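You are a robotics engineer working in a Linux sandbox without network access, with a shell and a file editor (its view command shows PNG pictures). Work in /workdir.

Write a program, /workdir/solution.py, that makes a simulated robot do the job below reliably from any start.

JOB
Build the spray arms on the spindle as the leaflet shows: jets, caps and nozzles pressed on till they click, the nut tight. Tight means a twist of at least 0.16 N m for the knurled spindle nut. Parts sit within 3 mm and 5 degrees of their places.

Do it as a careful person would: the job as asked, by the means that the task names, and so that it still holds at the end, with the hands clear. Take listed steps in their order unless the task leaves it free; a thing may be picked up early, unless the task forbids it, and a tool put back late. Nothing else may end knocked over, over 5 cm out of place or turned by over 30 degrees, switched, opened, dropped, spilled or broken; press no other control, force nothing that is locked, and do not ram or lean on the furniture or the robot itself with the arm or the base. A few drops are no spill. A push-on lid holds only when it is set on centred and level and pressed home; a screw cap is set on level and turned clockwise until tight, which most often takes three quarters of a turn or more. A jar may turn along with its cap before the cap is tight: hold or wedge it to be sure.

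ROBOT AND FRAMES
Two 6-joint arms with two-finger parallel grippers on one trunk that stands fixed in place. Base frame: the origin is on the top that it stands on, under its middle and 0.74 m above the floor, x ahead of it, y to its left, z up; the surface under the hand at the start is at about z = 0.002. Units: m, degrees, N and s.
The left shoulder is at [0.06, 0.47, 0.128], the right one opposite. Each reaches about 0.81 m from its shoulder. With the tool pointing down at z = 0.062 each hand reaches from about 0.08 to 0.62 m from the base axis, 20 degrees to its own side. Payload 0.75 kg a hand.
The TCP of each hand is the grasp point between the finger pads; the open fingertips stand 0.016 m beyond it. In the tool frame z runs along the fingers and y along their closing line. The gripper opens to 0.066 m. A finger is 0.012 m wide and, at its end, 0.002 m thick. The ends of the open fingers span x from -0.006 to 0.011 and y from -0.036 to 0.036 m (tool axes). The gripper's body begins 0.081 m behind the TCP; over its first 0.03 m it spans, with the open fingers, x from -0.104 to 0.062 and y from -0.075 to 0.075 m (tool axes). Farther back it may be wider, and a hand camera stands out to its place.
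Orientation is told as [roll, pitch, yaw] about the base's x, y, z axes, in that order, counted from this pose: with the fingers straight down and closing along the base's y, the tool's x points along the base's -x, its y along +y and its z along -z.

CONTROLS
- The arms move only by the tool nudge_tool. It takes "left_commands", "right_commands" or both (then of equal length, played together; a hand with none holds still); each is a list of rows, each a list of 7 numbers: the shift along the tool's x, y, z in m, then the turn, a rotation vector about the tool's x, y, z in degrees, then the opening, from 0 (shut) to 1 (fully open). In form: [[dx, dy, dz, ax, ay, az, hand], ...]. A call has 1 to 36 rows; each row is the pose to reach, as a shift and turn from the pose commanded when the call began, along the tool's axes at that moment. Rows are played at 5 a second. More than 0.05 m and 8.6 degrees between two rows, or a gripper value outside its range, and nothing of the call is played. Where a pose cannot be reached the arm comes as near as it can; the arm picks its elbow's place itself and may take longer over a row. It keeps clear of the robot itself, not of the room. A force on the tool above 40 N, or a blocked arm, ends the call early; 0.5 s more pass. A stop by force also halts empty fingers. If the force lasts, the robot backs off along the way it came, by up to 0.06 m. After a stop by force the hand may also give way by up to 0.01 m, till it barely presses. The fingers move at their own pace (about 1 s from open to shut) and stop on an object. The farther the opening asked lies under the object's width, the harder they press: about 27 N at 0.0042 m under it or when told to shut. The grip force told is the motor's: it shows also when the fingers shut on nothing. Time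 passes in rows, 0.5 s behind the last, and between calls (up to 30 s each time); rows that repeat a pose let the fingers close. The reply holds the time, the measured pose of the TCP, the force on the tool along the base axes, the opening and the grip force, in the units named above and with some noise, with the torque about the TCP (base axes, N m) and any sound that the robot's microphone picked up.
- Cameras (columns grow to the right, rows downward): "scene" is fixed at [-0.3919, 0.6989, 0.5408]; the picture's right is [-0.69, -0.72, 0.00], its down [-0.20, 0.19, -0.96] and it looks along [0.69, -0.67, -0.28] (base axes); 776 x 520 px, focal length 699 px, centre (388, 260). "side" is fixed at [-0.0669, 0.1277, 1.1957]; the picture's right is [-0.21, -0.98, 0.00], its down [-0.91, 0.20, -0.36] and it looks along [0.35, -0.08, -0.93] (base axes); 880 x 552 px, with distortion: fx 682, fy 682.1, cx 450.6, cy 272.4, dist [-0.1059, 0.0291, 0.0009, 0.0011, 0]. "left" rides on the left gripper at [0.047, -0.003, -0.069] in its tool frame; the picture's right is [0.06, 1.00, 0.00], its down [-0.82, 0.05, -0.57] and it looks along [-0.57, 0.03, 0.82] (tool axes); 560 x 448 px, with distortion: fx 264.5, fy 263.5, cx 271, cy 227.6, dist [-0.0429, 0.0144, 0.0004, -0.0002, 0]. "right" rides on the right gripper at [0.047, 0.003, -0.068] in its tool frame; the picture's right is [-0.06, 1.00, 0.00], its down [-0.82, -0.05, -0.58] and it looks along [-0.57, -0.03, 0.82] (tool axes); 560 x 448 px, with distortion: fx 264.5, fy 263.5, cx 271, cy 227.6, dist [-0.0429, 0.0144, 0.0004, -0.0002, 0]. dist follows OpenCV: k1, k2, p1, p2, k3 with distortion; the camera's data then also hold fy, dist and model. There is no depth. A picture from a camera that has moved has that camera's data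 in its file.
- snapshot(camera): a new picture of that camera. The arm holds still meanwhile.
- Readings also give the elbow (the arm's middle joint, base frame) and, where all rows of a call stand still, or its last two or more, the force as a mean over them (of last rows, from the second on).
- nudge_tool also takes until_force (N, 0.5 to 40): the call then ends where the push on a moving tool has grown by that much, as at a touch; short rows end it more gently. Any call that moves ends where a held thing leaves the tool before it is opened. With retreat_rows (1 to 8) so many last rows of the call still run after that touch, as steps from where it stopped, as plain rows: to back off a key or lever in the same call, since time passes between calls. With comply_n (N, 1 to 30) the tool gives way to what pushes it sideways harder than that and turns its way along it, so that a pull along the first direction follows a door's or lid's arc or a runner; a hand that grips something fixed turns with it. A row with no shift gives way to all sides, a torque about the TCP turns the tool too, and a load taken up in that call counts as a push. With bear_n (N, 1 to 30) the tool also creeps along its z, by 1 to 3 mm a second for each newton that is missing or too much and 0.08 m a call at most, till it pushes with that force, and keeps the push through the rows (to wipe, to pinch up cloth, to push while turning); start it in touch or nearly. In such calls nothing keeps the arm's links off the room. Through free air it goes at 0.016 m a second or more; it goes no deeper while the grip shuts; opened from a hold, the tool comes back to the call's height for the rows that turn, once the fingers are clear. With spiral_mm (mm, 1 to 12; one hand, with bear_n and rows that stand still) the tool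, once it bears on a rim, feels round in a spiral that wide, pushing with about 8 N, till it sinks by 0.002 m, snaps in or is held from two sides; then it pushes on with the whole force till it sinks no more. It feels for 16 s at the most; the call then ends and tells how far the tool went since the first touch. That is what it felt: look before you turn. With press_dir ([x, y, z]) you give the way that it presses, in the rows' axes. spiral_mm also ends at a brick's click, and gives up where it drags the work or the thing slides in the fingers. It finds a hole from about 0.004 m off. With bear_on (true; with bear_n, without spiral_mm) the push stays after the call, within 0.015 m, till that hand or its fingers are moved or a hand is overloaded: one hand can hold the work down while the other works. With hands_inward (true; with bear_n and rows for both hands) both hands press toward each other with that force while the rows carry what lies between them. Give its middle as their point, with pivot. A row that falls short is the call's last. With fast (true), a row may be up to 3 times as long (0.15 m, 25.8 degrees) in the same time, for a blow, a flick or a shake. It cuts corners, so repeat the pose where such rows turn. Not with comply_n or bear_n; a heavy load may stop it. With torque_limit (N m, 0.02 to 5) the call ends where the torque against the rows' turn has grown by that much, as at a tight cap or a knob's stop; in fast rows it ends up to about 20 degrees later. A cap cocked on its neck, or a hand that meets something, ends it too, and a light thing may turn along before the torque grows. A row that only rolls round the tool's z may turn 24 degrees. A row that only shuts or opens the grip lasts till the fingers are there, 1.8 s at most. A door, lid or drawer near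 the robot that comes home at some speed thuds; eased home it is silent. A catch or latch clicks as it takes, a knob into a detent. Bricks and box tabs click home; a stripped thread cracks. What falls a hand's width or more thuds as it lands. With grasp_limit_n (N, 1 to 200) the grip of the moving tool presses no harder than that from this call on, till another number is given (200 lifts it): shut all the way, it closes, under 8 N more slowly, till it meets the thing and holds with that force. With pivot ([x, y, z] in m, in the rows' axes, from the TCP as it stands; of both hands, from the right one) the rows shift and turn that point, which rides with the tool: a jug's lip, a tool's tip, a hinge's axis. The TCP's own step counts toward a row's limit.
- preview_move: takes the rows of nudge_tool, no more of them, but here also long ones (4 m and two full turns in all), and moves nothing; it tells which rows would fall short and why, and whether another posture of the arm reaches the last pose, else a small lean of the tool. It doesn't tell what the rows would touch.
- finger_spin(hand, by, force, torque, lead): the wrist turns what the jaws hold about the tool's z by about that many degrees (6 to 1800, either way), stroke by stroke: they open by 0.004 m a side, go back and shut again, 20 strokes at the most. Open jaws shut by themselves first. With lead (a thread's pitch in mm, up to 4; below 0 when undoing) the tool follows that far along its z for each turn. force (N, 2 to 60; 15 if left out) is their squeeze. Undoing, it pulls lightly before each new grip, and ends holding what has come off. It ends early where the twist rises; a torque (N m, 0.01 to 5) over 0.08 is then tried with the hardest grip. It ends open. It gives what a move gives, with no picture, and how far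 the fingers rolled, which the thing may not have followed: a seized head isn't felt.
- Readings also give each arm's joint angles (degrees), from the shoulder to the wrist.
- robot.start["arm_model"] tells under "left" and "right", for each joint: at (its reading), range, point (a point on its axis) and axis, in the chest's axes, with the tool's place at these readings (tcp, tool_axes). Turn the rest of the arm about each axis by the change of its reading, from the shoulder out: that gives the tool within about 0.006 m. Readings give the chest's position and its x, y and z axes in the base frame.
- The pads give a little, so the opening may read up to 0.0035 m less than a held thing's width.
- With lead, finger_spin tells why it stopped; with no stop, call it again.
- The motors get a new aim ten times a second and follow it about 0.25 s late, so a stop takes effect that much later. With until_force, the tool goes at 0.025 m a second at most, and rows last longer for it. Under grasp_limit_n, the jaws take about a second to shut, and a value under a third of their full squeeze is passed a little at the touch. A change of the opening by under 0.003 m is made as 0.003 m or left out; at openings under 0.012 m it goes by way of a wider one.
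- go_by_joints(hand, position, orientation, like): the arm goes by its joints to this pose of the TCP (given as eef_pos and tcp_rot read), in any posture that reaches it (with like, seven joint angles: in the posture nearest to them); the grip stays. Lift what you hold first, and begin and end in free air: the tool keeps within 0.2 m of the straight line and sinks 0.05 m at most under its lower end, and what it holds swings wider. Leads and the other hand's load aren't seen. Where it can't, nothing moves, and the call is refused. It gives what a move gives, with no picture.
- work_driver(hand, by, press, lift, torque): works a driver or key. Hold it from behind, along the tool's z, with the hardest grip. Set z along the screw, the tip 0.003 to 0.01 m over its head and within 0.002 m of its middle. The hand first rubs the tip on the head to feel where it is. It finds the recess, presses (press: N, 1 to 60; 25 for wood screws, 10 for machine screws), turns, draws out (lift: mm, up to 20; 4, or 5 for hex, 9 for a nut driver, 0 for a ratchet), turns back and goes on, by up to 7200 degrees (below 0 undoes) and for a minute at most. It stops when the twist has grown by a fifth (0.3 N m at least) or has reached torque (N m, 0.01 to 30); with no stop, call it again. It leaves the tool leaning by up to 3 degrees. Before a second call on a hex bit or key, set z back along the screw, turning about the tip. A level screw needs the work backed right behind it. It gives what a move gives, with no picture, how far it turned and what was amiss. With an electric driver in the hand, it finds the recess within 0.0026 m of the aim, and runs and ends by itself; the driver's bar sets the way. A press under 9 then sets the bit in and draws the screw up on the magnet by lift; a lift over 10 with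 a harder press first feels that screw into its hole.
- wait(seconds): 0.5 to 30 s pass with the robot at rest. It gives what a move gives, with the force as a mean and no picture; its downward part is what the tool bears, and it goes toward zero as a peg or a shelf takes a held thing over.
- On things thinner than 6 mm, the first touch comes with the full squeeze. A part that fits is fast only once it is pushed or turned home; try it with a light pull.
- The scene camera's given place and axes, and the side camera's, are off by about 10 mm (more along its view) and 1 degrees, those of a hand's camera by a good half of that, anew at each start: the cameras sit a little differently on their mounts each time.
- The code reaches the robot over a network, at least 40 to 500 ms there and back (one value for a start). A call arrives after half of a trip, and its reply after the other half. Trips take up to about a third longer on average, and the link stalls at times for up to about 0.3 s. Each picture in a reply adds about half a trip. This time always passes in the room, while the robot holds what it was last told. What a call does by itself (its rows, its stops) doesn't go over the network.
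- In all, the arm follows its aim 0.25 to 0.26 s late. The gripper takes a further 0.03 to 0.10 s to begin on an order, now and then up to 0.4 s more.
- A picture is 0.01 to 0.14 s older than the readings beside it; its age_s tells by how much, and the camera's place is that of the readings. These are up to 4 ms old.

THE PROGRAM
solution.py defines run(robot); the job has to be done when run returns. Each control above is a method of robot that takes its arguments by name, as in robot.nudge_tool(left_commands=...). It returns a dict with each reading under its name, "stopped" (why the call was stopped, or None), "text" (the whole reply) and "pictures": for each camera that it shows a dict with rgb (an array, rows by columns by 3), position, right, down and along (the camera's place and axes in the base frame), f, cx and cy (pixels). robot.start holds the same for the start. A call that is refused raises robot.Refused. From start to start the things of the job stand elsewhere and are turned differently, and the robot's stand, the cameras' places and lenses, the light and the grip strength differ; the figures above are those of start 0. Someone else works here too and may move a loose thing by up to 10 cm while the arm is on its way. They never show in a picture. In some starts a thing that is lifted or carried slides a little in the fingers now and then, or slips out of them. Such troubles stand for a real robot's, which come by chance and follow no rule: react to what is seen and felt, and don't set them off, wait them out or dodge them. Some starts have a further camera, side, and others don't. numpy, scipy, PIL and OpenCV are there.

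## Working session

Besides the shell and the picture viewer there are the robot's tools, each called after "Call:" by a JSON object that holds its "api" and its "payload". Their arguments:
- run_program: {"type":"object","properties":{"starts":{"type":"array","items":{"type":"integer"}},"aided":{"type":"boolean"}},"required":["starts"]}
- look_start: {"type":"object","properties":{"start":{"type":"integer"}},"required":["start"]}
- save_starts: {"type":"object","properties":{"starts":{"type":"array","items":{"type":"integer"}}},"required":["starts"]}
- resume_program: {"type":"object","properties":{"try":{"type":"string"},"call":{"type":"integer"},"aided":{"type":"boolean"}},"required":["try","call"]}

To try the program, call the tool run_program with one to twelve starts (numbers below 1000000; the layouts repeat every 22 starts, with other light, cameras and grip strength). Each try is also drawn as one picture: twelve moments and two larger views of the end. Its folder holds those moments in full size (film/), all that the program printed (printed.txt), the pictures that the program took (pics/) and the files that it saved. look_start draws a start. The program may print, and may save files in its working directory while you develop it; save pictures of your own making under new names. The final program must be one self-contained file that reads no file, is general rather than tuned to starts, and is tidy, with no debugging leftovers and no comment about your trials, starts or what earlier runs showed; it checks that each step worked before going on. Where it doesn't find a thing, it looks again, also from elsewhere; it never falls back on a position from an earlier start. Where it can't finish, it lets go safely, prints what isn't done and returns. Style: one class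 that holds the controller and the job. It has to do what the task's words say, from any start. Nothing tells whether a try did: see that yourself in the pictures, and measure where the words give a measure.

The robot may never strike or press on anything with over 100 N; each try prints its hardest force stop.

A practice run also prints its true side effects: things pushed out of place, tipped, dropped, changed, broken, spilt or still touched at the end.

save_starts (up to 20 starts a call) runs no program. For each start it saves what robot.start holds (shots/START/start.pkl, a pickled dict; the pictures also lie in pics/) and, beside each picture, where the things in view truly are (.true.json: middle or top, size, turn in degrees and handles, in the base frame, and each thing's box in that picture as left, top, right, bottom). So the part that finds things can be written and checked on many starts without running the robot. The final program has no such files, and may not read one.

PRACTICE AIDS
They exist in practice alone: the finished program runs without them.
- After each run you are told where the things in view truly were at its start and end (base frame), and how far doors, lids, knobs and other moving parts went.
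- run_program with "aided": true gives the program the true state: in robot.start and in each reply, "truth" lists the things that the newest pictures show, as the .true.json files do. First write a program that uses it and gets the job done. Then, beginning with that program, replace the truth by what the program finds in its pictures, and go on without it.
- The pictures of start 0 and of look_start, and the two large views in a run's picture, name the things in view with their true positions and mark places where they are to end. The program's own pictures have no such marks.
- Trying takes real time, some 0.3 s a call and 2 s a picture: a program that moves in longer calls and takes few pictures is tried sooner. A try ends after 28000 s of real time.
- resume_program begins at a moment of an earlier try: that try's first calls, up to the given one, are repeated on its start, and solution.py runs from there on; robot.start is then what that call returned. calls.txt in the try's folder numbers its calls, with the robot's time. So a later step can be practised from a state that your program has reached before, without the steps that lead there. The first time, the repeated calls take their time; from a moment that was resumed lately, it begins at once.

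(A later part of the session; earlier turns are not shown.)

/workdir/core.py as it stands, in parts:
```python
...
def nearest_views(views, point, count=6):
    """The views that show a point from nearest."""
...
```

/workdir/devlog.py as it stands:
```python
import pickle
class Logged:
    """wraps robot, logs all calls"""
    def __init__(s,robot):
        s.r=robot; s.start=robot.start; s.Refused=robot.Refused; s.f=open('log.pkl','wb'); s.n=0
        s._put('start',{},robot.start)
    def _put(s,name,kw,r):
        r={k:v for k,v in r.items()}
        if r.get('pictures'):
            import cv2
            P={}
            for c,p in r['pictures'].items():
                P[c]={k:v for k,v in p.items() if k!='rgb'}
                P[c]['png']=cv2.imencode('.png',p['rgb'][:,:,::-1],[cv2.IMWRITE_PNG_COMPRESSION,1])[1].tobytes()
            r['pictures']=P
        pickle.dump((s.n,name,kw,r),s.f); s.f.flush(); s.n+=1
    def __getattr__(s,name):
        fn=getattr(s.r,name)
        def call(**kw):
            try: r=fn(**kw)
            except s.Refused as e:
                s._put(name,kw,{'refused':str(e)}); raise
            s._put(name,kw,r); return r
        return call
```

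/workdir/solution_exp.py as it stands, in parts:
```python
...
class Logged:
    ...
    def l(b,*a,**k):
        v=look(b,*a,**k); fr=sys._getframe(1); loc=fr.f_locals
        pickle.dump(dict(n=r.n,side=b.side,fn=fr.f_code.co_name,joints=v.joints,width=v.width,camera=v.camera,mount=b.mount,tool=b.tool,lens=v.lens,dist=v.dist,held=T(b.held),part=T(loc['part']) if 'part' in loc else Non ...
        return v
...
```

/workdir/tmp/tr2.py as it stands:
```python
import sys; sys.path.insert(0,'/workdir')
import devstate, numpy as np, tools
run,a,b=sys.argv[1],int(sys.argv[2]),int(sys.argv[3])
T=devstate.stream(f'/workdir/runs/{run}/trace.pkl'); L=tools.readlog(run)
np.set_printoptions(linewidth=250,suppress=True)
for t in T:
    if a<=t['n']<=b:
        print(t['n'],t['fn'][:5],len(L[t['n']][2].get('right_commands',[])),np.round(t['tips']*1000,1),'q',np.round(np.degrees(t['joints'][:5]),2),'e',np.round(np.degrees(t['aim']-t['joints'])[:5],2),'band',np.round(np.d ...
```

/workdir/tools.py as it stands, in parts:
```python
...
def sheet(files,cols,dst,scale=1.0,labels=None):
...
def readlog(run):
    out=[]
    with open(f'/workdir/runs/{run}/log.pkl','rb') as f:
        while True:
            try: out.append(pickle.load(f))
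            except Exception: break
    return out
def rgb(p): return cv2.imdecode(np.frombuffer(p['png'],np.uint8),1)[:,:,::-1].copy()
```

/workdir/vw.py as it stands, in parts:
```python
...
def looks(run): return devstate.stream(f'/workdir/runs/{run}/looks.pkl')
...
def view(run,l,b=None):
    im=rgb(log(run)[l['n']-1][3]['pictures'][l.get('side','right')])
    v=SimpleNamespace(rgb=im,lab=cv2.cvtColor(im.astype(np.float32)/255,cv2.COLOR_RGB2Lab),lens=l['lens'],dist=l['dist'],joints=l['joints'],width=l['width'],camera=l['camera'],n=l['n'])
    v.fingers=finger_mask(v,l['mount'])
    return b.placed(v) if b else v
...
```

```bash
cd /workdir && tail -40 runs/035_start70/debug.txt | cut -c1-260; echo; grep -n -B22 -A5 "STOP" runs/035_start71/debug.txt | cut -c1-300; for s in 72 74 75; do echo "=== $s"; grep "DROP\|TROUBLE\|sighting\| tip \|left \|pick flush\|set down" runs/035_start$s/debug.txt | cut -c1-150 | head -64; done
```

```text
404   seen 0.89 (410.4 -492.2 1.2 yaw 0.2 tilt 0.3)
405     settle [0.17 -0.33 -0.34]
407   seen 0.94 (410.3 -492.4 1.2 yaw 0.2 tilt 0.5)
407   at grip [-0.07 -0.21 -0.61]
410   gripped 0.96 [4.31 0.34 19.84] [0.15 0.03 -57.30] [0.16 -0.36 0.26]
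413   held 0.97 [4.25 0.35 19.93] [0.12 0.02 -57.30] 15.80
413 press drive jet -112.00 0.00
414 DROP drive jet (404.2 -474.1 117.6 yaw -0.0 tilt 1.0)
416 TROUBLE the drive jet has slipped out of the fingers
440   sighting drive jet 0.82 (422.0 -274.2 8.6 yaw 81.0 tilt 91.9) True 1
440 found drive jet 0.82 (422.0 -274.2 8.6 yaw 81.0 tilt 91.9)
440 pick drive jet (422.0 -274.2 8.6 yaw 81.0 tilt 91.9) 80.95 15.00 32.80
443   seen 0.98 (421.5 -274.7 8.9 yaw 80.8 tilt 90.5)
444     settle [-0.56 0.35 -0.10]
446   seen 0.97 (421.4 -274.8 8.7 yaw 80.6 tilt 90.6)
447     settle [-0.55 0.70 -0.07]
449   seen 0.96 (421.4 -274.7 8.4 yaw 80.6 tilt 90.9)
449   at grip [-0.87 0.41 -0.02]
452   gripped 0.97 [-3.92 0.34 14.31] [55.58 -0.02 -13.91] [0.08 -0.36 -0.13]
455   held 0.87 [-3.93 0.33 14.25] [55.59 -0.02 -13.87] 15.60
455 set down (419.9 -480.0 6.3 yaw -0.0 tilt 44.0) (424.1 -480.3 20.4 yaw -0.0 tilt 148.0)
457     settle [0.18 1.04 -1.95]
462   left 0.00 (410.6 -469.5 -0.0 yaw 0.3 tilt 0.1)
483   sighting drive jet 0.78 (368.0 -496.1 8.3 yaw -145.5 tilt 85.3) True 1
483 found drive jet 0.78 (368.0 -496.1 8.3 yaw -145.5 tilt 85.3)
483 pick drive jet (368.0 -496.1 8.3 yaw -145.5 tilt 85.3) 34.51 -35.00 32.80
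484 STOP True [-11.90 -2.30 -9.50]
485 TROUBLE the hand met something
488 STOP True [-5.90 -1.70 -8.10]
489 TROUBLE the hand met something
492 STOP True [-4.30 -1.70 -5.00]
493 TROUBLE the hand met something
496 STOP True [-4.10 -1.30 -4.30]
497 TROUBLE the hand met something
500 STOP True [-3.00 -1.00 -2.90]
501 TROUBLE the hand met something
504 STOP True [-4.50 -1.10 -3.70]
505 TROUBLE the hand met something
508 STOP True [-3.00 -0.40 -3.80]
509 TROUBLE the hand met something

70-166     settle [0.74 -0.49 -0.83]
71-171   left 0.96 (239.9 -82.0 0.1 yaw -0.1 tilt 0.2)
72-171 pick rinse nozzle (407.6 -149.0 -0.3 yaw 0.0 tilt 0.9) 0.00 0.00 30.00
73-174   seen 0.97 (407.7 -148.5 -0.3 yaw -0.0 tilt 0.1)
74-175     settle [0.13 -0.78 -1.33]
75-177   seen 0.92 (407.8 -148.4 -0.2 yaw -0.0 tilt 0.3)
76-178     settle [0.21 -0.08 -0.66]
77-180   seen 0.93 (407.7 -148.3 0.6 yaw -0.0 tilt 0.5)
78-180   at grip [0.19 0.05 -1.86]
79-183   gripped 0.98 [3.72 0.49 17.81] [0.62 0.05 -57.29] [0.06 -0.21 0.05]
80-186   held 0.98 [3.69 0.49 17.78] [0.72 0.08 -57.29] 13.00
81-186 set down (412.0 -470.0 0.8 yaw 0.0 tilt 0.1) (415.9 -470.5 18.5 yaw -0.0 tilt 179.3)
82-188     settle [0.17 -0.07 0.55]
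83-193   left 0.97 (412.6 -470.7 -0.1 yaw 0.4 tilt 0.3)
84-193 pick rinse nozzle (305.1 -354.0 0.1 yaw 0.0 tilt 0.4) 0.00 0.00 30.00
85-196   seen 0.92 (305.5 -353.6 0.2 yaw 0.0 tilt 0.1)
86-197     settle [0.88 0.61 0.78]
87-199   seen 0.92 (305.8 -353.5 0.4 yaw 0.0 tilt 0.3)
88-200     settle [1.20 0.76 0.44]
89-202   seen 0.89 (305.9 -353.3 0.7 yaw 0.0 tilt 0.3)
90-202   at grip [1.17 0.58 -0.12]
91-205   gripped 0.87 [4.99 0.77 19.00] [0.12 -0.01 -57.30] [-0.02 0.07 0.04]
92:206 STOP stopped in row 3 (right hand): the force on the tool passed its limit at 53 N (the readings are from after the stop); the commanded pose is now the measured one [-11.60 -3.20 22.80]
93-207 TROUBLE the hand met something
94-209 set down (372.0 -472.0 0.5 yaw -0.0 tilt 0.0) (377.0 -472.8 19.5 yaw -0.0 tilt 179.9)
95-211     settle [0.47 -0.46 1.44]
96-216   left 0.97 (376.6 -472.2 0.0 yaw 0.4 tilt 0.3)
97-216 pick bearing ring (182.3 -172.7 -2.2 yaw -0.0 tilt 2.3) 0.00 0.00 49.80
=== 72
95 set down (412.0 -480.0 0.5 yaw 0.0 tilt 0.0) (416.1 -480.4 19.4 yaw -0.0 tilt 179.5)
102   left 0.94 (412.6 -480.4 0.3 yaw 0.1 tilt 0.2)
150 DROP wash arm (488.2 -55.7 95.1 yaw -179.6 tilt 0.6)
152 TROUBLE the wash arm has slipped out of the fingers
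176   sighting wash arm 0.87 (490.4 -55.2 0.3 yaw 0.4 tilt 0.2) True 0
206 pick flushing cap (301.3 -112.7 0.2 yaw 0.0 tilt 0.1) 0.00 0.00 37.80
222 DROP flushing cap (302.8 -109.2 77.7 yaw 0.1 tilt 1.6)
224 TROUBLE the flushing cap has slipped out of the fingers
248   sighting flushing cap 0.94 (317.3 -70.6 16.9 yaw 0.0 tilt 178.9) True 0
248   sighting flushing cap 0.93 (282.8 -327.0 -0.2 yaw -0.0 tilt 0.3) False 0
248 pick flushing cap (317.3 -70.6 16.9 yaw 0.0 tilt 178.9) 0.00 45.00 37.80
263 set down (286.4 -66.3 14.3 yaw 119.9 tilt 103.1) (287.0 -65.7 20.6 yaw 120.0 tilt 148.0)
270   left 0.99 (284.9 -64.2 11.2 yaw 120.0 tilt 94.3)
270 pick flushing cap (284.9 -64.2 11.2 yaw 120.0 tilt 94.3) 119.98 0.00 37.80
285 set down (287.0 -67.3 10.0 yaw 120.0 tilt 61.2) (287.2 -66.6 22.2 yaw 120.0 tilt 148.0)
292   left 0.03 (311.2 -86.1 10.9 yaw -2.6 tilt 90.7)
314   sighting flushing cap 0.98 (304.2 -101.5 16.5 yaw -0.0 tilt 179.4) True 0
314   sighting flushing cap 0.94 (283.2 -326.8 0.1 yaw -0.0 tilt 0.2) False 0
314 pick flushing cap (304.2 -101.5 16.5 yaw -0.0 tilt 179.4) 0.00 45.00 37.80
329 set down (286.4 -66.3 14.3 yaw 120.0 tilt 103.1) (286.0 -64.8 21.2 yaw 120.0 tilt 148.0)
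336   left 0.90 (284.0 -62.5 10.7 yaw 120.2 tilt 90.7)
336 pick flushing cap (284.0 -62.5 10.7 yaw 120.2 tilt 90.7) -59.83 0.00 37.80
351 set down (283.4 -76.0 8.6 yaw -0.0 tilt 48.1) (285.4 -76.4 26.4 yaw -0.0 tilt 138.0)
358   left 0.16 (291.8 -69.4 10.9 yaw 95.0 tilt 86.3)
379   sighting flushing cap 0.98 (310.9 -79.1 16.2 yaw 0.0 tilt 178.9) True 0
379   sighting flushing cap 0.93 (283.2 -327.1 -0.4 yaw -0.0 tilt 0.5) False 0
379 pick flushing cap (310.9 -79.1 16.2 yaw 0.0 tilt 178.9) 0.00 45.00 37.80
394 set down (286.4 -66.3 14.3 yaw 119.9 tilt 102.9) (286.6 -65.9 20.5 yaw 120.0 tilt 148.0)
401   left 0.90 (281.9 -63.0 10.5 yaw 119.6 tilt 90.4)
401 TROUBLE the flushing cap will not sit straight in the fingers
404 pick flushing cap (281.9 -63.0 10.5 yaw 119.6 tilt 90.4) -60.39 0.00 37.80
419 set down (277.5 -70.0 8.6 yaw 0.0 tilt 47.7) (279.9 -70.3 25.0 yaw -0.0 tilt 138.0)
426   left 0.13 (295.4 -61.4 11.3 yaw 93.5 tilt 89.3)
447   sighting flushing cap 0.94 (282.9 -327.0 -0.3 yaw 0.0 tilt 0.4) False 0
447   sighting flushing cap 0.92 (314.5 -71.7 16.2 yaw 0.0 tilt 179.1) True 0
447 pick flushing cap (314.5 -71.7 16.2 yaw 0.0 tilt 179.1) 0.00 45.00 37.80
462 set down (286.4 -66.3 14.3 yaw 120.0 tilt 102.8) (286.7 -65.2 21.2 yaw 120.0 tilt 148.0)
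469   left 0.89 (286.5 -62.1 10.8 yaw 119.5 tilt 90.8)
469 pick flushing cap (286.5 -62.1 10.8 yaw 119.5 tilt 90.8) -60.54 0.00 37.80
486 set down (283.4 -76.0 8.6 yaw 0.0 tilt 48.3) (284.6 -76.3 25.4 yaw -0.0 tilt 138.0)
493   left 0.13 (300.1 -72.3 11.1 yaw 92.1 tilt 89.0)
514   sighting flushing cap 1.00 (322.3 -82.3 16.7 yaw 0.0 tilt 179.1) True 0
514   sighting flushing cap 0.96 (283.0 -326.8 -0.1 yaw 0.0 tilt 0.3) False 0
514 pick flushing cap (322.3 -82.3 16.7 yaw 0.0 tilt 179.1) 0.00 45.00 37.80
529 set down (286.5 -66.4 15.0 yaw 119.9 tilt 106.4) (286.5 -65.8 19.7 yaw 120.0 tilt 148.0)
536   left 0.92 (279.4 -67.8 10.6 yaw 120.3 tilt 90.7)
536 pick flushing cap (279.4 -67.8 10.6 yaw 120.3 tilt 90.7) -59.66 0.00 37.80
554 set down (284.2 -76.0 7.9 yaw 0.0 tilt 42.6) (286.9 -76.3 24.9 yaw -0.0 tilt 138.0)
561   left 0.10 (301.0 -80.2 10.6 yaw -94.6 tilt 89.4)
561 TROUBLE the flushing cap will not sit straight in the fingers
585   sighting flushing cap 1.00 (322.0 -71.5 16.8 yaw 0.0 tilt 179.4) True 0
585   sighting flushing cap 0.93 (283.3 -326.3 0.2 yaw 0.0 tilt 0.8) False 0
585 pick flushing cap (322.0 -71.5 16.8 yaw 0.0 tilt 179.4) 0.00 45.00 37.80
600 set down (286.4 -66.3 14.2 yaw 120.0 tilt 102.6) (286.6 -65.5 21.5 yaw 120.0 tilt 148.0)
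607   left 0.84 (282.3 -63.5 10.7 yaw 121.0 tilt 88.2)
607 pick flushing cap (282.3 -63.5 10.7 yaw 121.0 tilt 88.2) -58.97 0.00 37.80
622 set down (283.4 -76.0 8.7 yaw 0.0 tilt 48.7) (286.3 -76.3 25.2 yaw -0.0 tilt 138.0)
629   left 0.16 (301.9 -64.0 11.4 yaw 85.6 tilt 89.2)
650   sighting flushing cap 0.96 (320.6 -71.9 16.7 yaw 0.0 tilt 179.5) True 0
650   sighting flushing cap 0.93 (283.4 -326.7 -0.1 yaw 0.0 tilt 0.5) False 0
650 pick flushing cap (320.6 -71.9 16.7 yaw 0.0 tilt 179.5) 0.00 45.00 37.80
665 set down (286.4 -66.3 14.3 yaw 119.9 tilt 102.8) (287.0 -65.9 21.8 yaw 120.0 tilt 148.0)
672   left 0.88 (287.0 -62.2 10.7 yaw 118.8 tilt 90.3)
672 pick flushing cap (287.0 -62.2 10.7 yaw 118.8 tilt 90.3) 118.81 0.00 37.80
=== 74
96 set down (246.0 -124.0 0.5 yaw 0.0 tilt 0.1) (250.4 -124.7 20.1 yaw -0.0 tilt 179.8)
103   left 0.96 (246.5 -123.4 0.3 yaw 0.1 tilt 0.4)
156 DROP wash arm (455.8 -80.6 147.9 yaw -179.2 tilt 0.4)
158 TROUBLE the wash arm has slipped out of the fingers
182   sighting wash arm 0.85 (472.3 -73.2 -0.1 yaw -21.4 tilt 0.3) True 0
182   sighting wash arm 0.39 (484.0 -43.5 0.0 yaw -21.4 tilt 0.4) True 0
214 pick flushing cap (97.5 -79.0 -1.1 yaw -0.0 tilt 2.4) 0.00 0.00 37.80
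230 DROP flushing cap (117.9 -77.0 95.0 yaw 0.2 tilt 0.8)
232 TROUBLE the flushing cap has slipped out of the fingers
256   sighting flushing cap 0.96 (89.8 -12.7 9.9 yaw -85.0 tilt 88.9) True 1
256   sighting flushing cap 0.88 (298.7 78.3 -0.6 yaw -0.0 tilt 1.6) False 0
456 TROUBLE the stand is not to be seen
457 TROUBLE the flushing cap is out of reach
481   sighting flushing cap 0.98 (89.7 -12.7 10.0 yaw -85.6 tilt 89.5) True 3
481   sighting flushing cap 0.87 (298.8 78.5 -0.0 yaw -0.0 tilt 2.8) False 0
681 TROUBLE the stand is not to be seen
682 TROUBLE the flushing cap is out of reach
706   sighting flushing cap 0.97 (89.7 -12.6 10.0 yaw -85.5 tilt 89.5) True 5
706   sighting flushing cap 0.93 (298.5 78.1 0.1 yaw -0.0 tilt 1.7) False 0
784   sighting flushing cap 0.95 (89.8 -12.5 9.8 yaw -85.2 tilt 88.9) True 5
784   sighting flushing cap 0.85 (298.4 77.7 1.0 yaw -0.0 tilt 2.0) False 0
862   sighting flushing cap 0.95 (89.9 -13.8 10.5 yaw -85.8 tilt 88.7) True 5
862   sighting flushing cap 0.89 (299.0 77.9 -0.4 yaw 0.0 tilt 1.2) False 0
940   sighting flushing cap 0.94 (89.7 -12.3 9.3 yaw -84.8 tilt 89.4) True 5
940   sighting flushing cap 0.89 (298.1 78.0 0.8 yaw -0.0 tilt 3.2) False 0
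940 pick flushing cap (298.4 78.0 0.0 yaw -0.0 tilt 0.9) 60.00 12.00 37.80
958 set down (272.0 -82.0 1.6 yaw -0.0 tilt 0.2) (271.7 -82.6 20.0 yaw -0.0 tilt 167.7)
965   left 0.93 (269.4 -81.9 0.1 yaw -0.3 tilt 0.6)
986   sighting flushing cap 0.99 (89.8 -12.3 10.0 yaw -85.9 tilt 89.5) True 5
986   sighting flushing cap 0.88 (269.1 -82.4 15.9 yaw 0.0 tilt 176.9) False 0
1064   sighting flushing cap 0.91 (89.8 -12.7 10.0 yaw -84.8 tilt 88.5) True 5
1064   sighting flushing cap 0.82 (269.2 -82.7 0.1 yaw -0.0 tilt 1.5) False 0
1142   sighting flushing cap 0.95 (89.8 -13.4 10.7 yaw -86.0 tilt 88.4) True 5
1142   sighting flushing cap 0.79 (268.8 -82.7 -0.0 yaw 0.0 tilt 0.4) False 0
1220   sighting flushing cap 0.90 (89.8 -12.6 9.9 yaw -84.7 tilt 89.2) True 5
1220   sighting flushing cap 0.83 (268.8 -82.3 0.2 yaw 0.0 tilt 1.5) False 0
1220 pick flushing cap (269.4 -81.9 0.1 yaw -0.3 tilt 0.6) 0.00 0.00 37.80
1277   sighting flushing cap 0.99 (90.0 -12.5 10.3 yaw -83.5 tilt 88.6) True 5
1355   sighting flushing cap 0.99 (89.9 -12.3 9.9 yaw -84.5 tilt 88.9) True 5
1511   sighting flushing cap 0.95 (89.7 -12.5 9.7 yaw -84.6 tilt 89.1) True 5
1511 TROUBLE no flushing cap is to be seen
=== 75
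95 set down (410.0 -426.0 2.5 yaw 0.0 tilt 0.0) (413.5 -426.8 18.5 yaw -0.0 tilt 179.7)
102   left 0.90 (410.2 -424.9 0.5 yaw -0.5 tilt 1.1)
102 pick flushing cap (307.1 -64.5 -0.2 yaw 0.0 tilt 2.6) -10.00 0.00 37.80
117 set down (266.0 -86.0 0.5 yaw 0.0 tilt 0.1) (268.6 -86.7 20.2 yaw -0.0 tilt 179.0)
124   left 0.88 (265.8 -86.6 0.3 yaw -0.1 tilt 0.3)
174 DROP wash arm (477.0 -82.6 97.8 yaw 178.5 tilt 0.5)
176 TROUBLE the wash arm has slipped out of the fingers
434 TROUBLE no wash arm is to be seen
```

```bash
cd /workdir && python tmp/tr2.py 035_start71 194 209; python - <<'F'
from tools import *
L=readlog('035_start71')
for k in (203,206): print(k,L[k][1],np.round(L[k][2].get('right_commands',[]),4),L[k][3]['text'])
L=readlog('035_start70')
for k in (484,485,486,487,488): print(k,L[k][1],len(L[k][2].get('right_commands',[])),L[k][3]['text'][:900])
F
```

```text
196 p 6 [ 306.4 -352.9   26.2] q [ 25.41  -3.37 131.7   -3.19  49.39] e [ 0.01 -0.16  0.05  0.35 -0.3 ] band [-1.06 -0.19] [-0.87 -0.11]
199 p 6 [ 306.8 -352.7    4.1] q [ 25.29  -0.04 133.25  -3.06  44.59] e [-0.13 -0.3   0.17  0.22 -0.34] band [-1.1  -0.19] [-0.87 -0.1 ]
202 p 1 [ 306.6 -353.9    3. ] q [ 25.12  -0.06 133.55  -3.13  44.22] e [ 0.03 -0.28 -0.13  0.29  0.03] band [-1.09 -0.2 ] [-0.87 -0.1 ]
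206 p 0 [ 303.7 -354.     9.6] q [ 25.35  -1.19 133.27  -3.1   46.1 ] e [-0.07 -0.6  -0.56  0.08  0.1 ] band [-1.08 -0.2 ] [-0.87 -0.1 ]
208 p 4 [ 304.4 -353.    39.8] q [ 25.41  -5.28 130.61  -2.91  52.66] e [ 0.01 -1.1  -0.72  0.02  0.31] band [-1.03 -0.2 ] [-0.87 -0.1 ]
209 p 10 [ 372.7 -472.9   28.5] q [ -0.43   2.9  123.19  -2.81  51.54] e [-0.11  0.11 -0.26 -0.01 -0.21] band [-1.25 -0.2 ] [-0.85 -0.1 ]
203 wait [] clock: 260.2
left_eef_pos: [0.301, 0.4701, 0.3244]
left_tcp_rot: [0.1, 1.0, -0.2]
left_ft_force: [0.3, -0.4, 0.0]
left_mean force: [0.23, 0.09, 0.0]
left_torque: [0.01, -0.02, -0.02]
left_gripper_width: 0.066
left_gripper_force: 0.1
left_joint angles: [0.1, -18.9, 0.0, 90.9, -0.1, 109.0, -0.2]
left_elbow: [0.0192, 0.4701, 0.4308]
right_eef_pos: [0.3213, -0.3559, 0.0219]
right_tcp_rot: [-1.1, -3.0, 2.2]
right_ft_force: [2.0, 0.3, 5.5]
right_mean force: [2.19, 0.35, 5.38]
right_torque: [-0.23, 0.23, -0.06]
right_gripper_width: 0.0149
right_gripper_force: 33.2
right_joint angles: [25.1, 0.0, 0.0, 133.5, -3.0, 44.2, 25.1]
right_elbow: [0.114, -0.445, 0.428]
chest position: [0.0, -0.0, 0.1281]
chest axes: [[1.0, 0.0, 0.0001], [0.0, 1.0, -0.0001], [-0.0001, 0.0001, 1.0]]
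206 go_by_joints [] clock: 262.3
left_eef_pos: [0.301, 0.4701, 0.3244]
left_tcp_rot: [0.1, 1.0, -0.2]
left_ft_force: [0.0, 0.7, 0.6]
left_torque: [-0.02, 0.01, 0.0]
left_gripper_width: 0.066
left_gripper_force: 0.0
left_joint angles: [0.1, -18.9, 0.0, 90.9, -0.1, 109.0, -0.2]
left_elbow: [0.0192, 0.4701, 0.4308]
right_eef_pos: [0.3186, -0.3561, 0.0284]
right_tcp_rot: [-1.3, -2.6, 1.8]
right_ft_force: [-5.4, -1.5, -4.3]
right_torque: [0.12, -0.23, 0.04]
right_gripper_width: 0.0134
right_gripper_force: 32.9
right_joint angles: [25.3, -1.2, 0.0, 133.3, -3.0, 46.1, 25.6]
right_elbow: [0.1081, -0.447, 0.4289]
chest position: [0.0, -0.0, 0.1281]
chest axes: [[1.0, 0.0, -0.0001], [0.0, 1.0, 0.0001], [0.0001, -0.0001, 1.0]]
stops so far: 1, the hardest at 53 N
484 go_by_joints 0 clock: 761.4
left_eef_pos: [0.3008, 0.47, 0.344]
left_tcp_rot: [0.0, 1.0, 0.0]
left_ft_force: [-0.5, -0.2, -1.0]
left_torque: [-0.01, 0.0, -0.01]
left_gripper_width: 0.066
left_gripper_force: 0.0
left_joint angles: [0.0, -17.6, 0.0, 85.8, 0.0, 112.9, 0.0]
left_elbow: [0.0261, 0.47, 0.4318]
right_eef_pos: [0.3709, -0.4612, 0.3135]
right_tcp_rot: [-12.0, 25.7, 20.7]
right_ft_force: [-2.2, -0.8, -4.1]
right_torque: [-0.01, -0.1, 0.03]
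right_gripper_width: 0.0326
right_gripper_force: 0.0
right_joint angles: [11.7, 6.2, 0.0, 70.3, -19.5, 125.6, -20.1]
right_elbow: [0.1504, -0.451, 0.4202]
chest position: [-0.0, 0.0, 0.1281]
chest axes: [[1.0, 0.0, 0.0], [0.0, 1.0, 0.0], [0.0, 0.0, 1.0]]
485 go_by_joints 0 clock: 762.4
left_eef_pos: [0.3008, 0.47, 0.344]
left_tcp_rot: [0.0, 1.0, 0.0]
left_ft_force: [-0.3, 0.1, 0.1]
left_torque: [-0.01, 0.04, 0.0]
left_gripper_width: 0.066
left_gripper_force: 0.1
left_joint angles: [0.0, -17.6, 0.0, 85.8, 0.0, 112.9, 0.0]
left_elbow: [0.0261, 0.47, 0.4318]
right_eef_pos: [0.3709, -0.4612, 0.3136]
right_tcp_rot: [-12.0, 25.7, 20.7]
right_ft_force: [-1.9, -0.6, -3.9]
right_torque: [0.0, -0.12, 0.08]
right_gripper_width: 0.0326
right_gripper_force: 0.1
right_joint angles: [11.7, 6.2, 0.0, 70.3, -19.5, 125.6, -20.1]
right_elbow: [0.1504, -0.451, 0.4202]
chest position: [-0.0, 0.0, 0.1281]
chest axes: [[1.0, 0.0, 0.0], [0.0, 1.0, 0.0], [0.0, 0.0, 1.0]]
486 nudge_tool 1 clock: 763.6
left_eef_pos: [0.3008, 0.47, 0.344]
left_tcp_rot: [0.0, 1.0, 0.0]
left_ft_force: [0.0, 0.2, -0.1]
left_mean force: [0.07, -0.01, 0.01]
left_torque: [-0.03, 0.01, 0.01]
left_gripper_width: 0.066
left_gripper_force: 0.1
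left_joint angles: [0.0, -17.6, 0.0, 85.8, 0.0, 112.9, 0.0]
left_elbow: [0.0261, 0.47, 0.4318]
right_eef_pos: [0.3709, -0.4612, 0.3137]
right_tcp_rot: [-12.0, 25.7, 20.7]
right_ft_force: [-2.2, 0.0, -3.3]
right_mean force: [-2.51, -0.02, -3.16]
right_torque: [0.0, -0.13, 0.01]
right_gripper_width: 0.0427
right_gripper_force: 0.1
right_joint angles: [11.7, 6.2, 0.0, 70.3, -19.5, 125.6, -20.1]
right_elbow: [0.1504, -0.451, 0.4202]
right joints allow a turn about the tool's z of: [190.0, -150.0]
chest position: [-0.0, 0.0, 0.1281]
chest axes: [[1.0, 0.0, 0.0], [0.0, 1.0, 0.0], [0.0, 0.0, 1.0]]
487 nudge_tool 4 clock: 764.7
left_eef_pos: [0.3008, 0.47, 0.344]
left_tcp_rot: [0.0, 1.0, 0.0]
left_ft_force: [0.9, 0.3, 0.9]
left_torque: [-0.01, 0.0, 0.05]
left_gripper_width: 0.066
left_gripper_force: 0.1
left_joint angles: [0.0, -17.6, 0.0, 85.8, 0.0, 112.9, 0.0]
left_elbow: [0.0261, 0.47, 0.4318]
right_eef_pos: [0.3706, -0.4612, 0.3139]
right_tcp_rot: [-11.9, 25.8, 20.8]
right_ft_force: [-5.9, -1.7, -8.1]
right_torque: [0.09, -0.27, 0.08]
right_gripper_width: 0.0427
right_gripper_force: 0.0
right_joint angles: [11.7, 6.2, 0.0, 70.3, -19.5, 125.7, -20.2]
right_elbow: [0.1504, -0.451, 0.4202]
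right hand out of reach, approached as far as the arm can: row 1 (row 1: joint 5 at its end (1 is at the shoulder); short by 0.005 m and 0.0 degrees)
right joints allow a turn about the tool's z of: [190.0, -150.0]
chest position: [-0.0, 0.0, 0.1281]
chest axes: [[1.0, 0.0, 0.0], [0.0, 1.0, 0.0], [0.0, 0.0, 1.0]
488 go_by_joints 0 clock: 765.7
left_eef_pos: [0.3008, 0.47, 0.344]
left_tcp_rot: [0.0, 1.0, 0.0]
left_ft_force: [-0.4, 0.7, 0.2]
left_torque: [-0.03, 0.01, -0.02]
left_gripper_width: 0.066
left_gripper_force: 0.1
left_joint angles: [0.0, -17.6, 0.0, 85.8, 0.0, 112.9, 0.0]
left_elbow: [0.0261, 0.47, 0.4318]
right_eef_pos: [0.3707, -0.4611, 0.3141]
right_tcp_rot: [-11.9, 25.8, 20.8]
right_ft_force: [-4.4, -0.8, -4.7]
right_torque: [0.0, -0.17, 0.04]
right_gripper_width: 0.0427
right_gripper_force: 0.1
right_joint angles: [11.7, 6.2, 0.0, 70.2, -19.5, 125.7, -20.2]
right_elbow: [0.1504, -0.451, 0.4202]
chest position: [-0.0, 0.0, 0.1281]
chest axes: [[1.0, 0.0, 0.0], [0.0, 1.0, 0.0], [0.0, 0.0, 1.0]]
```

```bash
cd /workdir && cat > tmp/fp.py <<'F'
from vw import *
ims=[]
for run,a,z in(('035_start71',266,290),('035_start75',177,200)):
    V=[view(run,l) for l in looks(run) if a<=l['n']<=z]
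    V=nearest_views(V,np.array([.47,-.07,.01]),3)
    ims+=[v.rgb[:,:,::-1] for v in V]
sheet(ims,3,'tmp/o.png')
F
python tmp/fp.py
```

```text
(no output)
```

```bash
cd /workdir && ls && wc -l src/*.py && cat build.sh
```

```text
__pycache__
ba.py
build.sh
cal0.py
core.py
dev.py
devlog.py
devsol.py
devstate.py
dimfit.py
ed.py
ex.py
exp.py
fric.py
kin.py
lk.py
models.py
off.py
old
pics
plot_st.py
rp.py
runs
shots
solution.py
solution_exp.py
src
stair.py
start0
t1.py
t2.py
t3.py
t4.py
tmp
tools.py
vw.py
   68 src/1_head.py
   59 src/2_arm.py
  246 src/3_vision.py
   51 src/4_calib.py
  230 src/5_find.py
   74 src/6_plan.py
   38 src/7_survey.py
  233 src/8_control.py
  763 src/9_job.py
 1762 total
cd /workdir; cat src/[1-9]_*.py > core.py
cat >> core.py <<'F'


def debug(*a):
    import sys
    def f(x):
        if isinstance(x, np.ndarray) and x.shape == (4, 4): return '(%.1f %.1f %.1f yaw %.1f tilt %.1f)' % (*(x[:3, 3] / MM), heading(x) / DEG, tilt(x) / DEG)
        if isinstance(x, (np.ndarray, list)): return '[' + ' '.join('%.2f' % v for v in x) + ']'
        return '%.2f' % x if isinstance(x, (float, np.floating)) else str(x)
    LOG.write(' '.join([str(getattr(ROBOT, 'n', ''))] + [f(x) for x in a]) + '\n'); LOG.flush()
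import sys
LOG, ROBOT = sys.stdout, None
F
python - <<'F'
import re
s=open('core.py').read()+open('devlog.py').read()+re.sub(r'def load\(.*?(?=def hook)','',open('devstate.py').read(),flags=re.S).split('def stream')[0]+'''
plain_run = run
def run(robot):
    global LOG, ROBOT
    ROBOT = r = Logged(robot); LOG = open('debug.txt', 'w'); me = SimpleNamespace(**globals()); trace(me, r)
    #RESUME
    hook(me, r, 'states'); plain_run(r)
'''
open('solution.py','w').write(s)
open('solution_exp.py','w').write(s.replace('#RESUME',"sys.path.insert(0, '/workdir'); import exp; return exp.go(me, r)"))
F
```

```bash
cd /workdir && cat src/1_head.py src/2_arm.py
```

```text
"""Builds the dishwasher's spray arms on their spindle, with the right hand and its camera."""
import heapq
from functools import partial
from itertools import combinations
from types import SimpleNamespace

import cv2
import numpy as np
from scipy.ndimage import maximum_filter
from scipy.spatial import cKDTree
from scipy.spatial.transform import Rotation

MM, DEG = 0.001, np.pi / 180
UP = np.array([0.0, 0.0, 1.0])


class Trouble(Exception):
    """A step has not worked."""


class Hopeless(Trouble):
    """A step cannot work, however often it is tried."""


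# ---------------------------------------------------------------- poses

def turn(vector):
    """Rotation matrix of a rotation vector (rad)."""
    return cv2.Rodrigues(np.array(vector, float))[0]


def turn_vector(rotation):
    return Rotation.from_matrix(rotation).as_rotvec()


def pose(position=(0, 0, 0), rotation=None):
    """4 x 4 pose."""
    result = np.eye(4)
    result[:3, 3] = position
    if rotation is not None:
        result[:3, :3] = rotation
    return result


def carry(frame, points):
    """Points given in a frame, told in that frame's parent."""
    return np.asarray(points) @ frame[:3, :3].T + frame[:3, 3]


def inverse(frame):
    return pose(-frame[:3, :3].T @ frame[:3, 3], frame[:3, :3].T)


def lifted(frame, height):
    return pose(height * UP) @ frame


def heading(frame):
    """Turn of a frame about the vertical, by its y axis."""
    return np.arctan2(-frame[0, 1], frame[1, 1])


def wrapped(angle, period=2 * np.pi):
    return (angle + period / 2) % period - period / 2


def flat_distance(a, b):
    return np.hypot(a[0] - b[0], a[1] - b[1])


# ---------------------------------------------------------------- an arm, told from its shoulder

SHOULDERS = {"right": np.array([0.06, -0.47, 0.128]), "left": np.array([0.06, 0.47, 0.128])}
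ELBOW_SET, UPPER_ARM, FOREARM, HAND = 0.05955, 0.3, 0.3, 0.2
LINKS = np.array([[0, 0, 0], [0, 0, 0], [ELBOW_SET, 0, UPPER_ARM], [0, 0, 0], [0, 0, FOREARM], [0, 0, 0]])
JOINT_AXES = np.array([[0, 0, 1], [0, 1, 0], [0, 1, 0], [0, 0, 1], [0, 1, 0], [0, 0, 1.0]])
JOINT_RANGE = np.array([[-170, -95, 24, -160, 12, -170], [170, 67, 174, 160, 122, 170]]) * DEG
STIFFNESS = np.array([150.0, 265.0, 227.0, 30.0, 37.0, 10.0])  # N m / rad
DOWNWARD = np.diag([-1.0, 1.0, -1.0])
TIPS = np.array([4, 0, 17]) * MM  # the point between the fingers' ends, in the tool frame
FULL_OPENING = 66 * MM


def chain(joints):
    """The tool's pose, and a point and the direction of each joint's axis."""
    rotation, position, points, axes = np.eye(3), np.zeros(3), [], []
    for link, axis, angle in zip(LINKS, JOINT_AXES, joints):
        position = position + rotation @ link
        points.append(position)
        axes.append(rotation @ axis)
        rotation = rotation @ turn(axis * angle)
    return pose(position + HAND * rotation[:, 2], rotation), np.array(points), np.array(axes)


def joint_angles(tool):
    """The joint angles that give a pose of the tool, elbow up; beyond the reach, those of the stretched arm."""
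    x, y, z = tool[:3, 3] - HAND * tool[:3, 2]
    upper, span, slope = np.hypot(ELBOW_SET, UPPER_ARM), np.linalg.norm([x, y, z]), np.arctan2(np.hypot(x, y), z)
    at_shoulder = np.arccos(np.clip((upper ** 2 + span ** 2 - FOREARM ** 2) / (2 * upper * span), -1, 1))
    at_wrist = np.arccos(np.clip((FOREARM ** 2 + span ** 2 - upper ** 2) / (2 * FOREARM * span), -1, 1))
    waist, shoulder = np.arctan2(y, x), slope - at_shoulder - np.arctan2(ELBOW_SET, UPPER_ARM)
    wrist = (turn(waist * UP) @ turn([0, slope + at_wrist, 0])).T @ tool[:3, :3]
    return np.array([waist, shoulder, slope + at_wrist - shoulder, np.arctan2(wrist[1, 2], wrist[0, 2]),
                     np.arccos(np.clip(wrist[2, 2], -1, 1)), np.arctan2(wrist[2, 1], -wrist[2, 0])])


def own_weight(joints):
    """The torque (N m) that the arm's weight puts on each joint."""
    tool, points, axes = chain(joints)
    torque = np.zeros(6)
    for last, middle, mass in ((1, (points[1] + points[2]) / 2, 0.8), (2, (points[2] + points[4]) / 2, 0.75),
                               (5, points[4] + 0.08 * tool[:3, 2], 0.7)):
        arms = middle - points[:last + 1]
        torque[:last + 1] += 9.8 * mass * (axes[:last + 1, 1] * arms[:, 0] - axes[:last + 1, 0] * arms[:, 1])
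    return torque


def point_slopes(joints, point):
    """How a point of the tool moves with each joint: 3 x 6."""
    tool, points, axes = chain(joints)
    return np.cross(axes, carry(tool, point) - points).T


def hand_pose(tips, yaw=0.0, lean=0.0):
    """The tool with its fingers' ends at a point; lean tips the fingers away from the camera's side."""
    rotation = turn(yaw * UP) @ turn([0, -lean, 0]) @ DOWNWARD
    return pose(tips - rotation @ TIPS, rotation)
```

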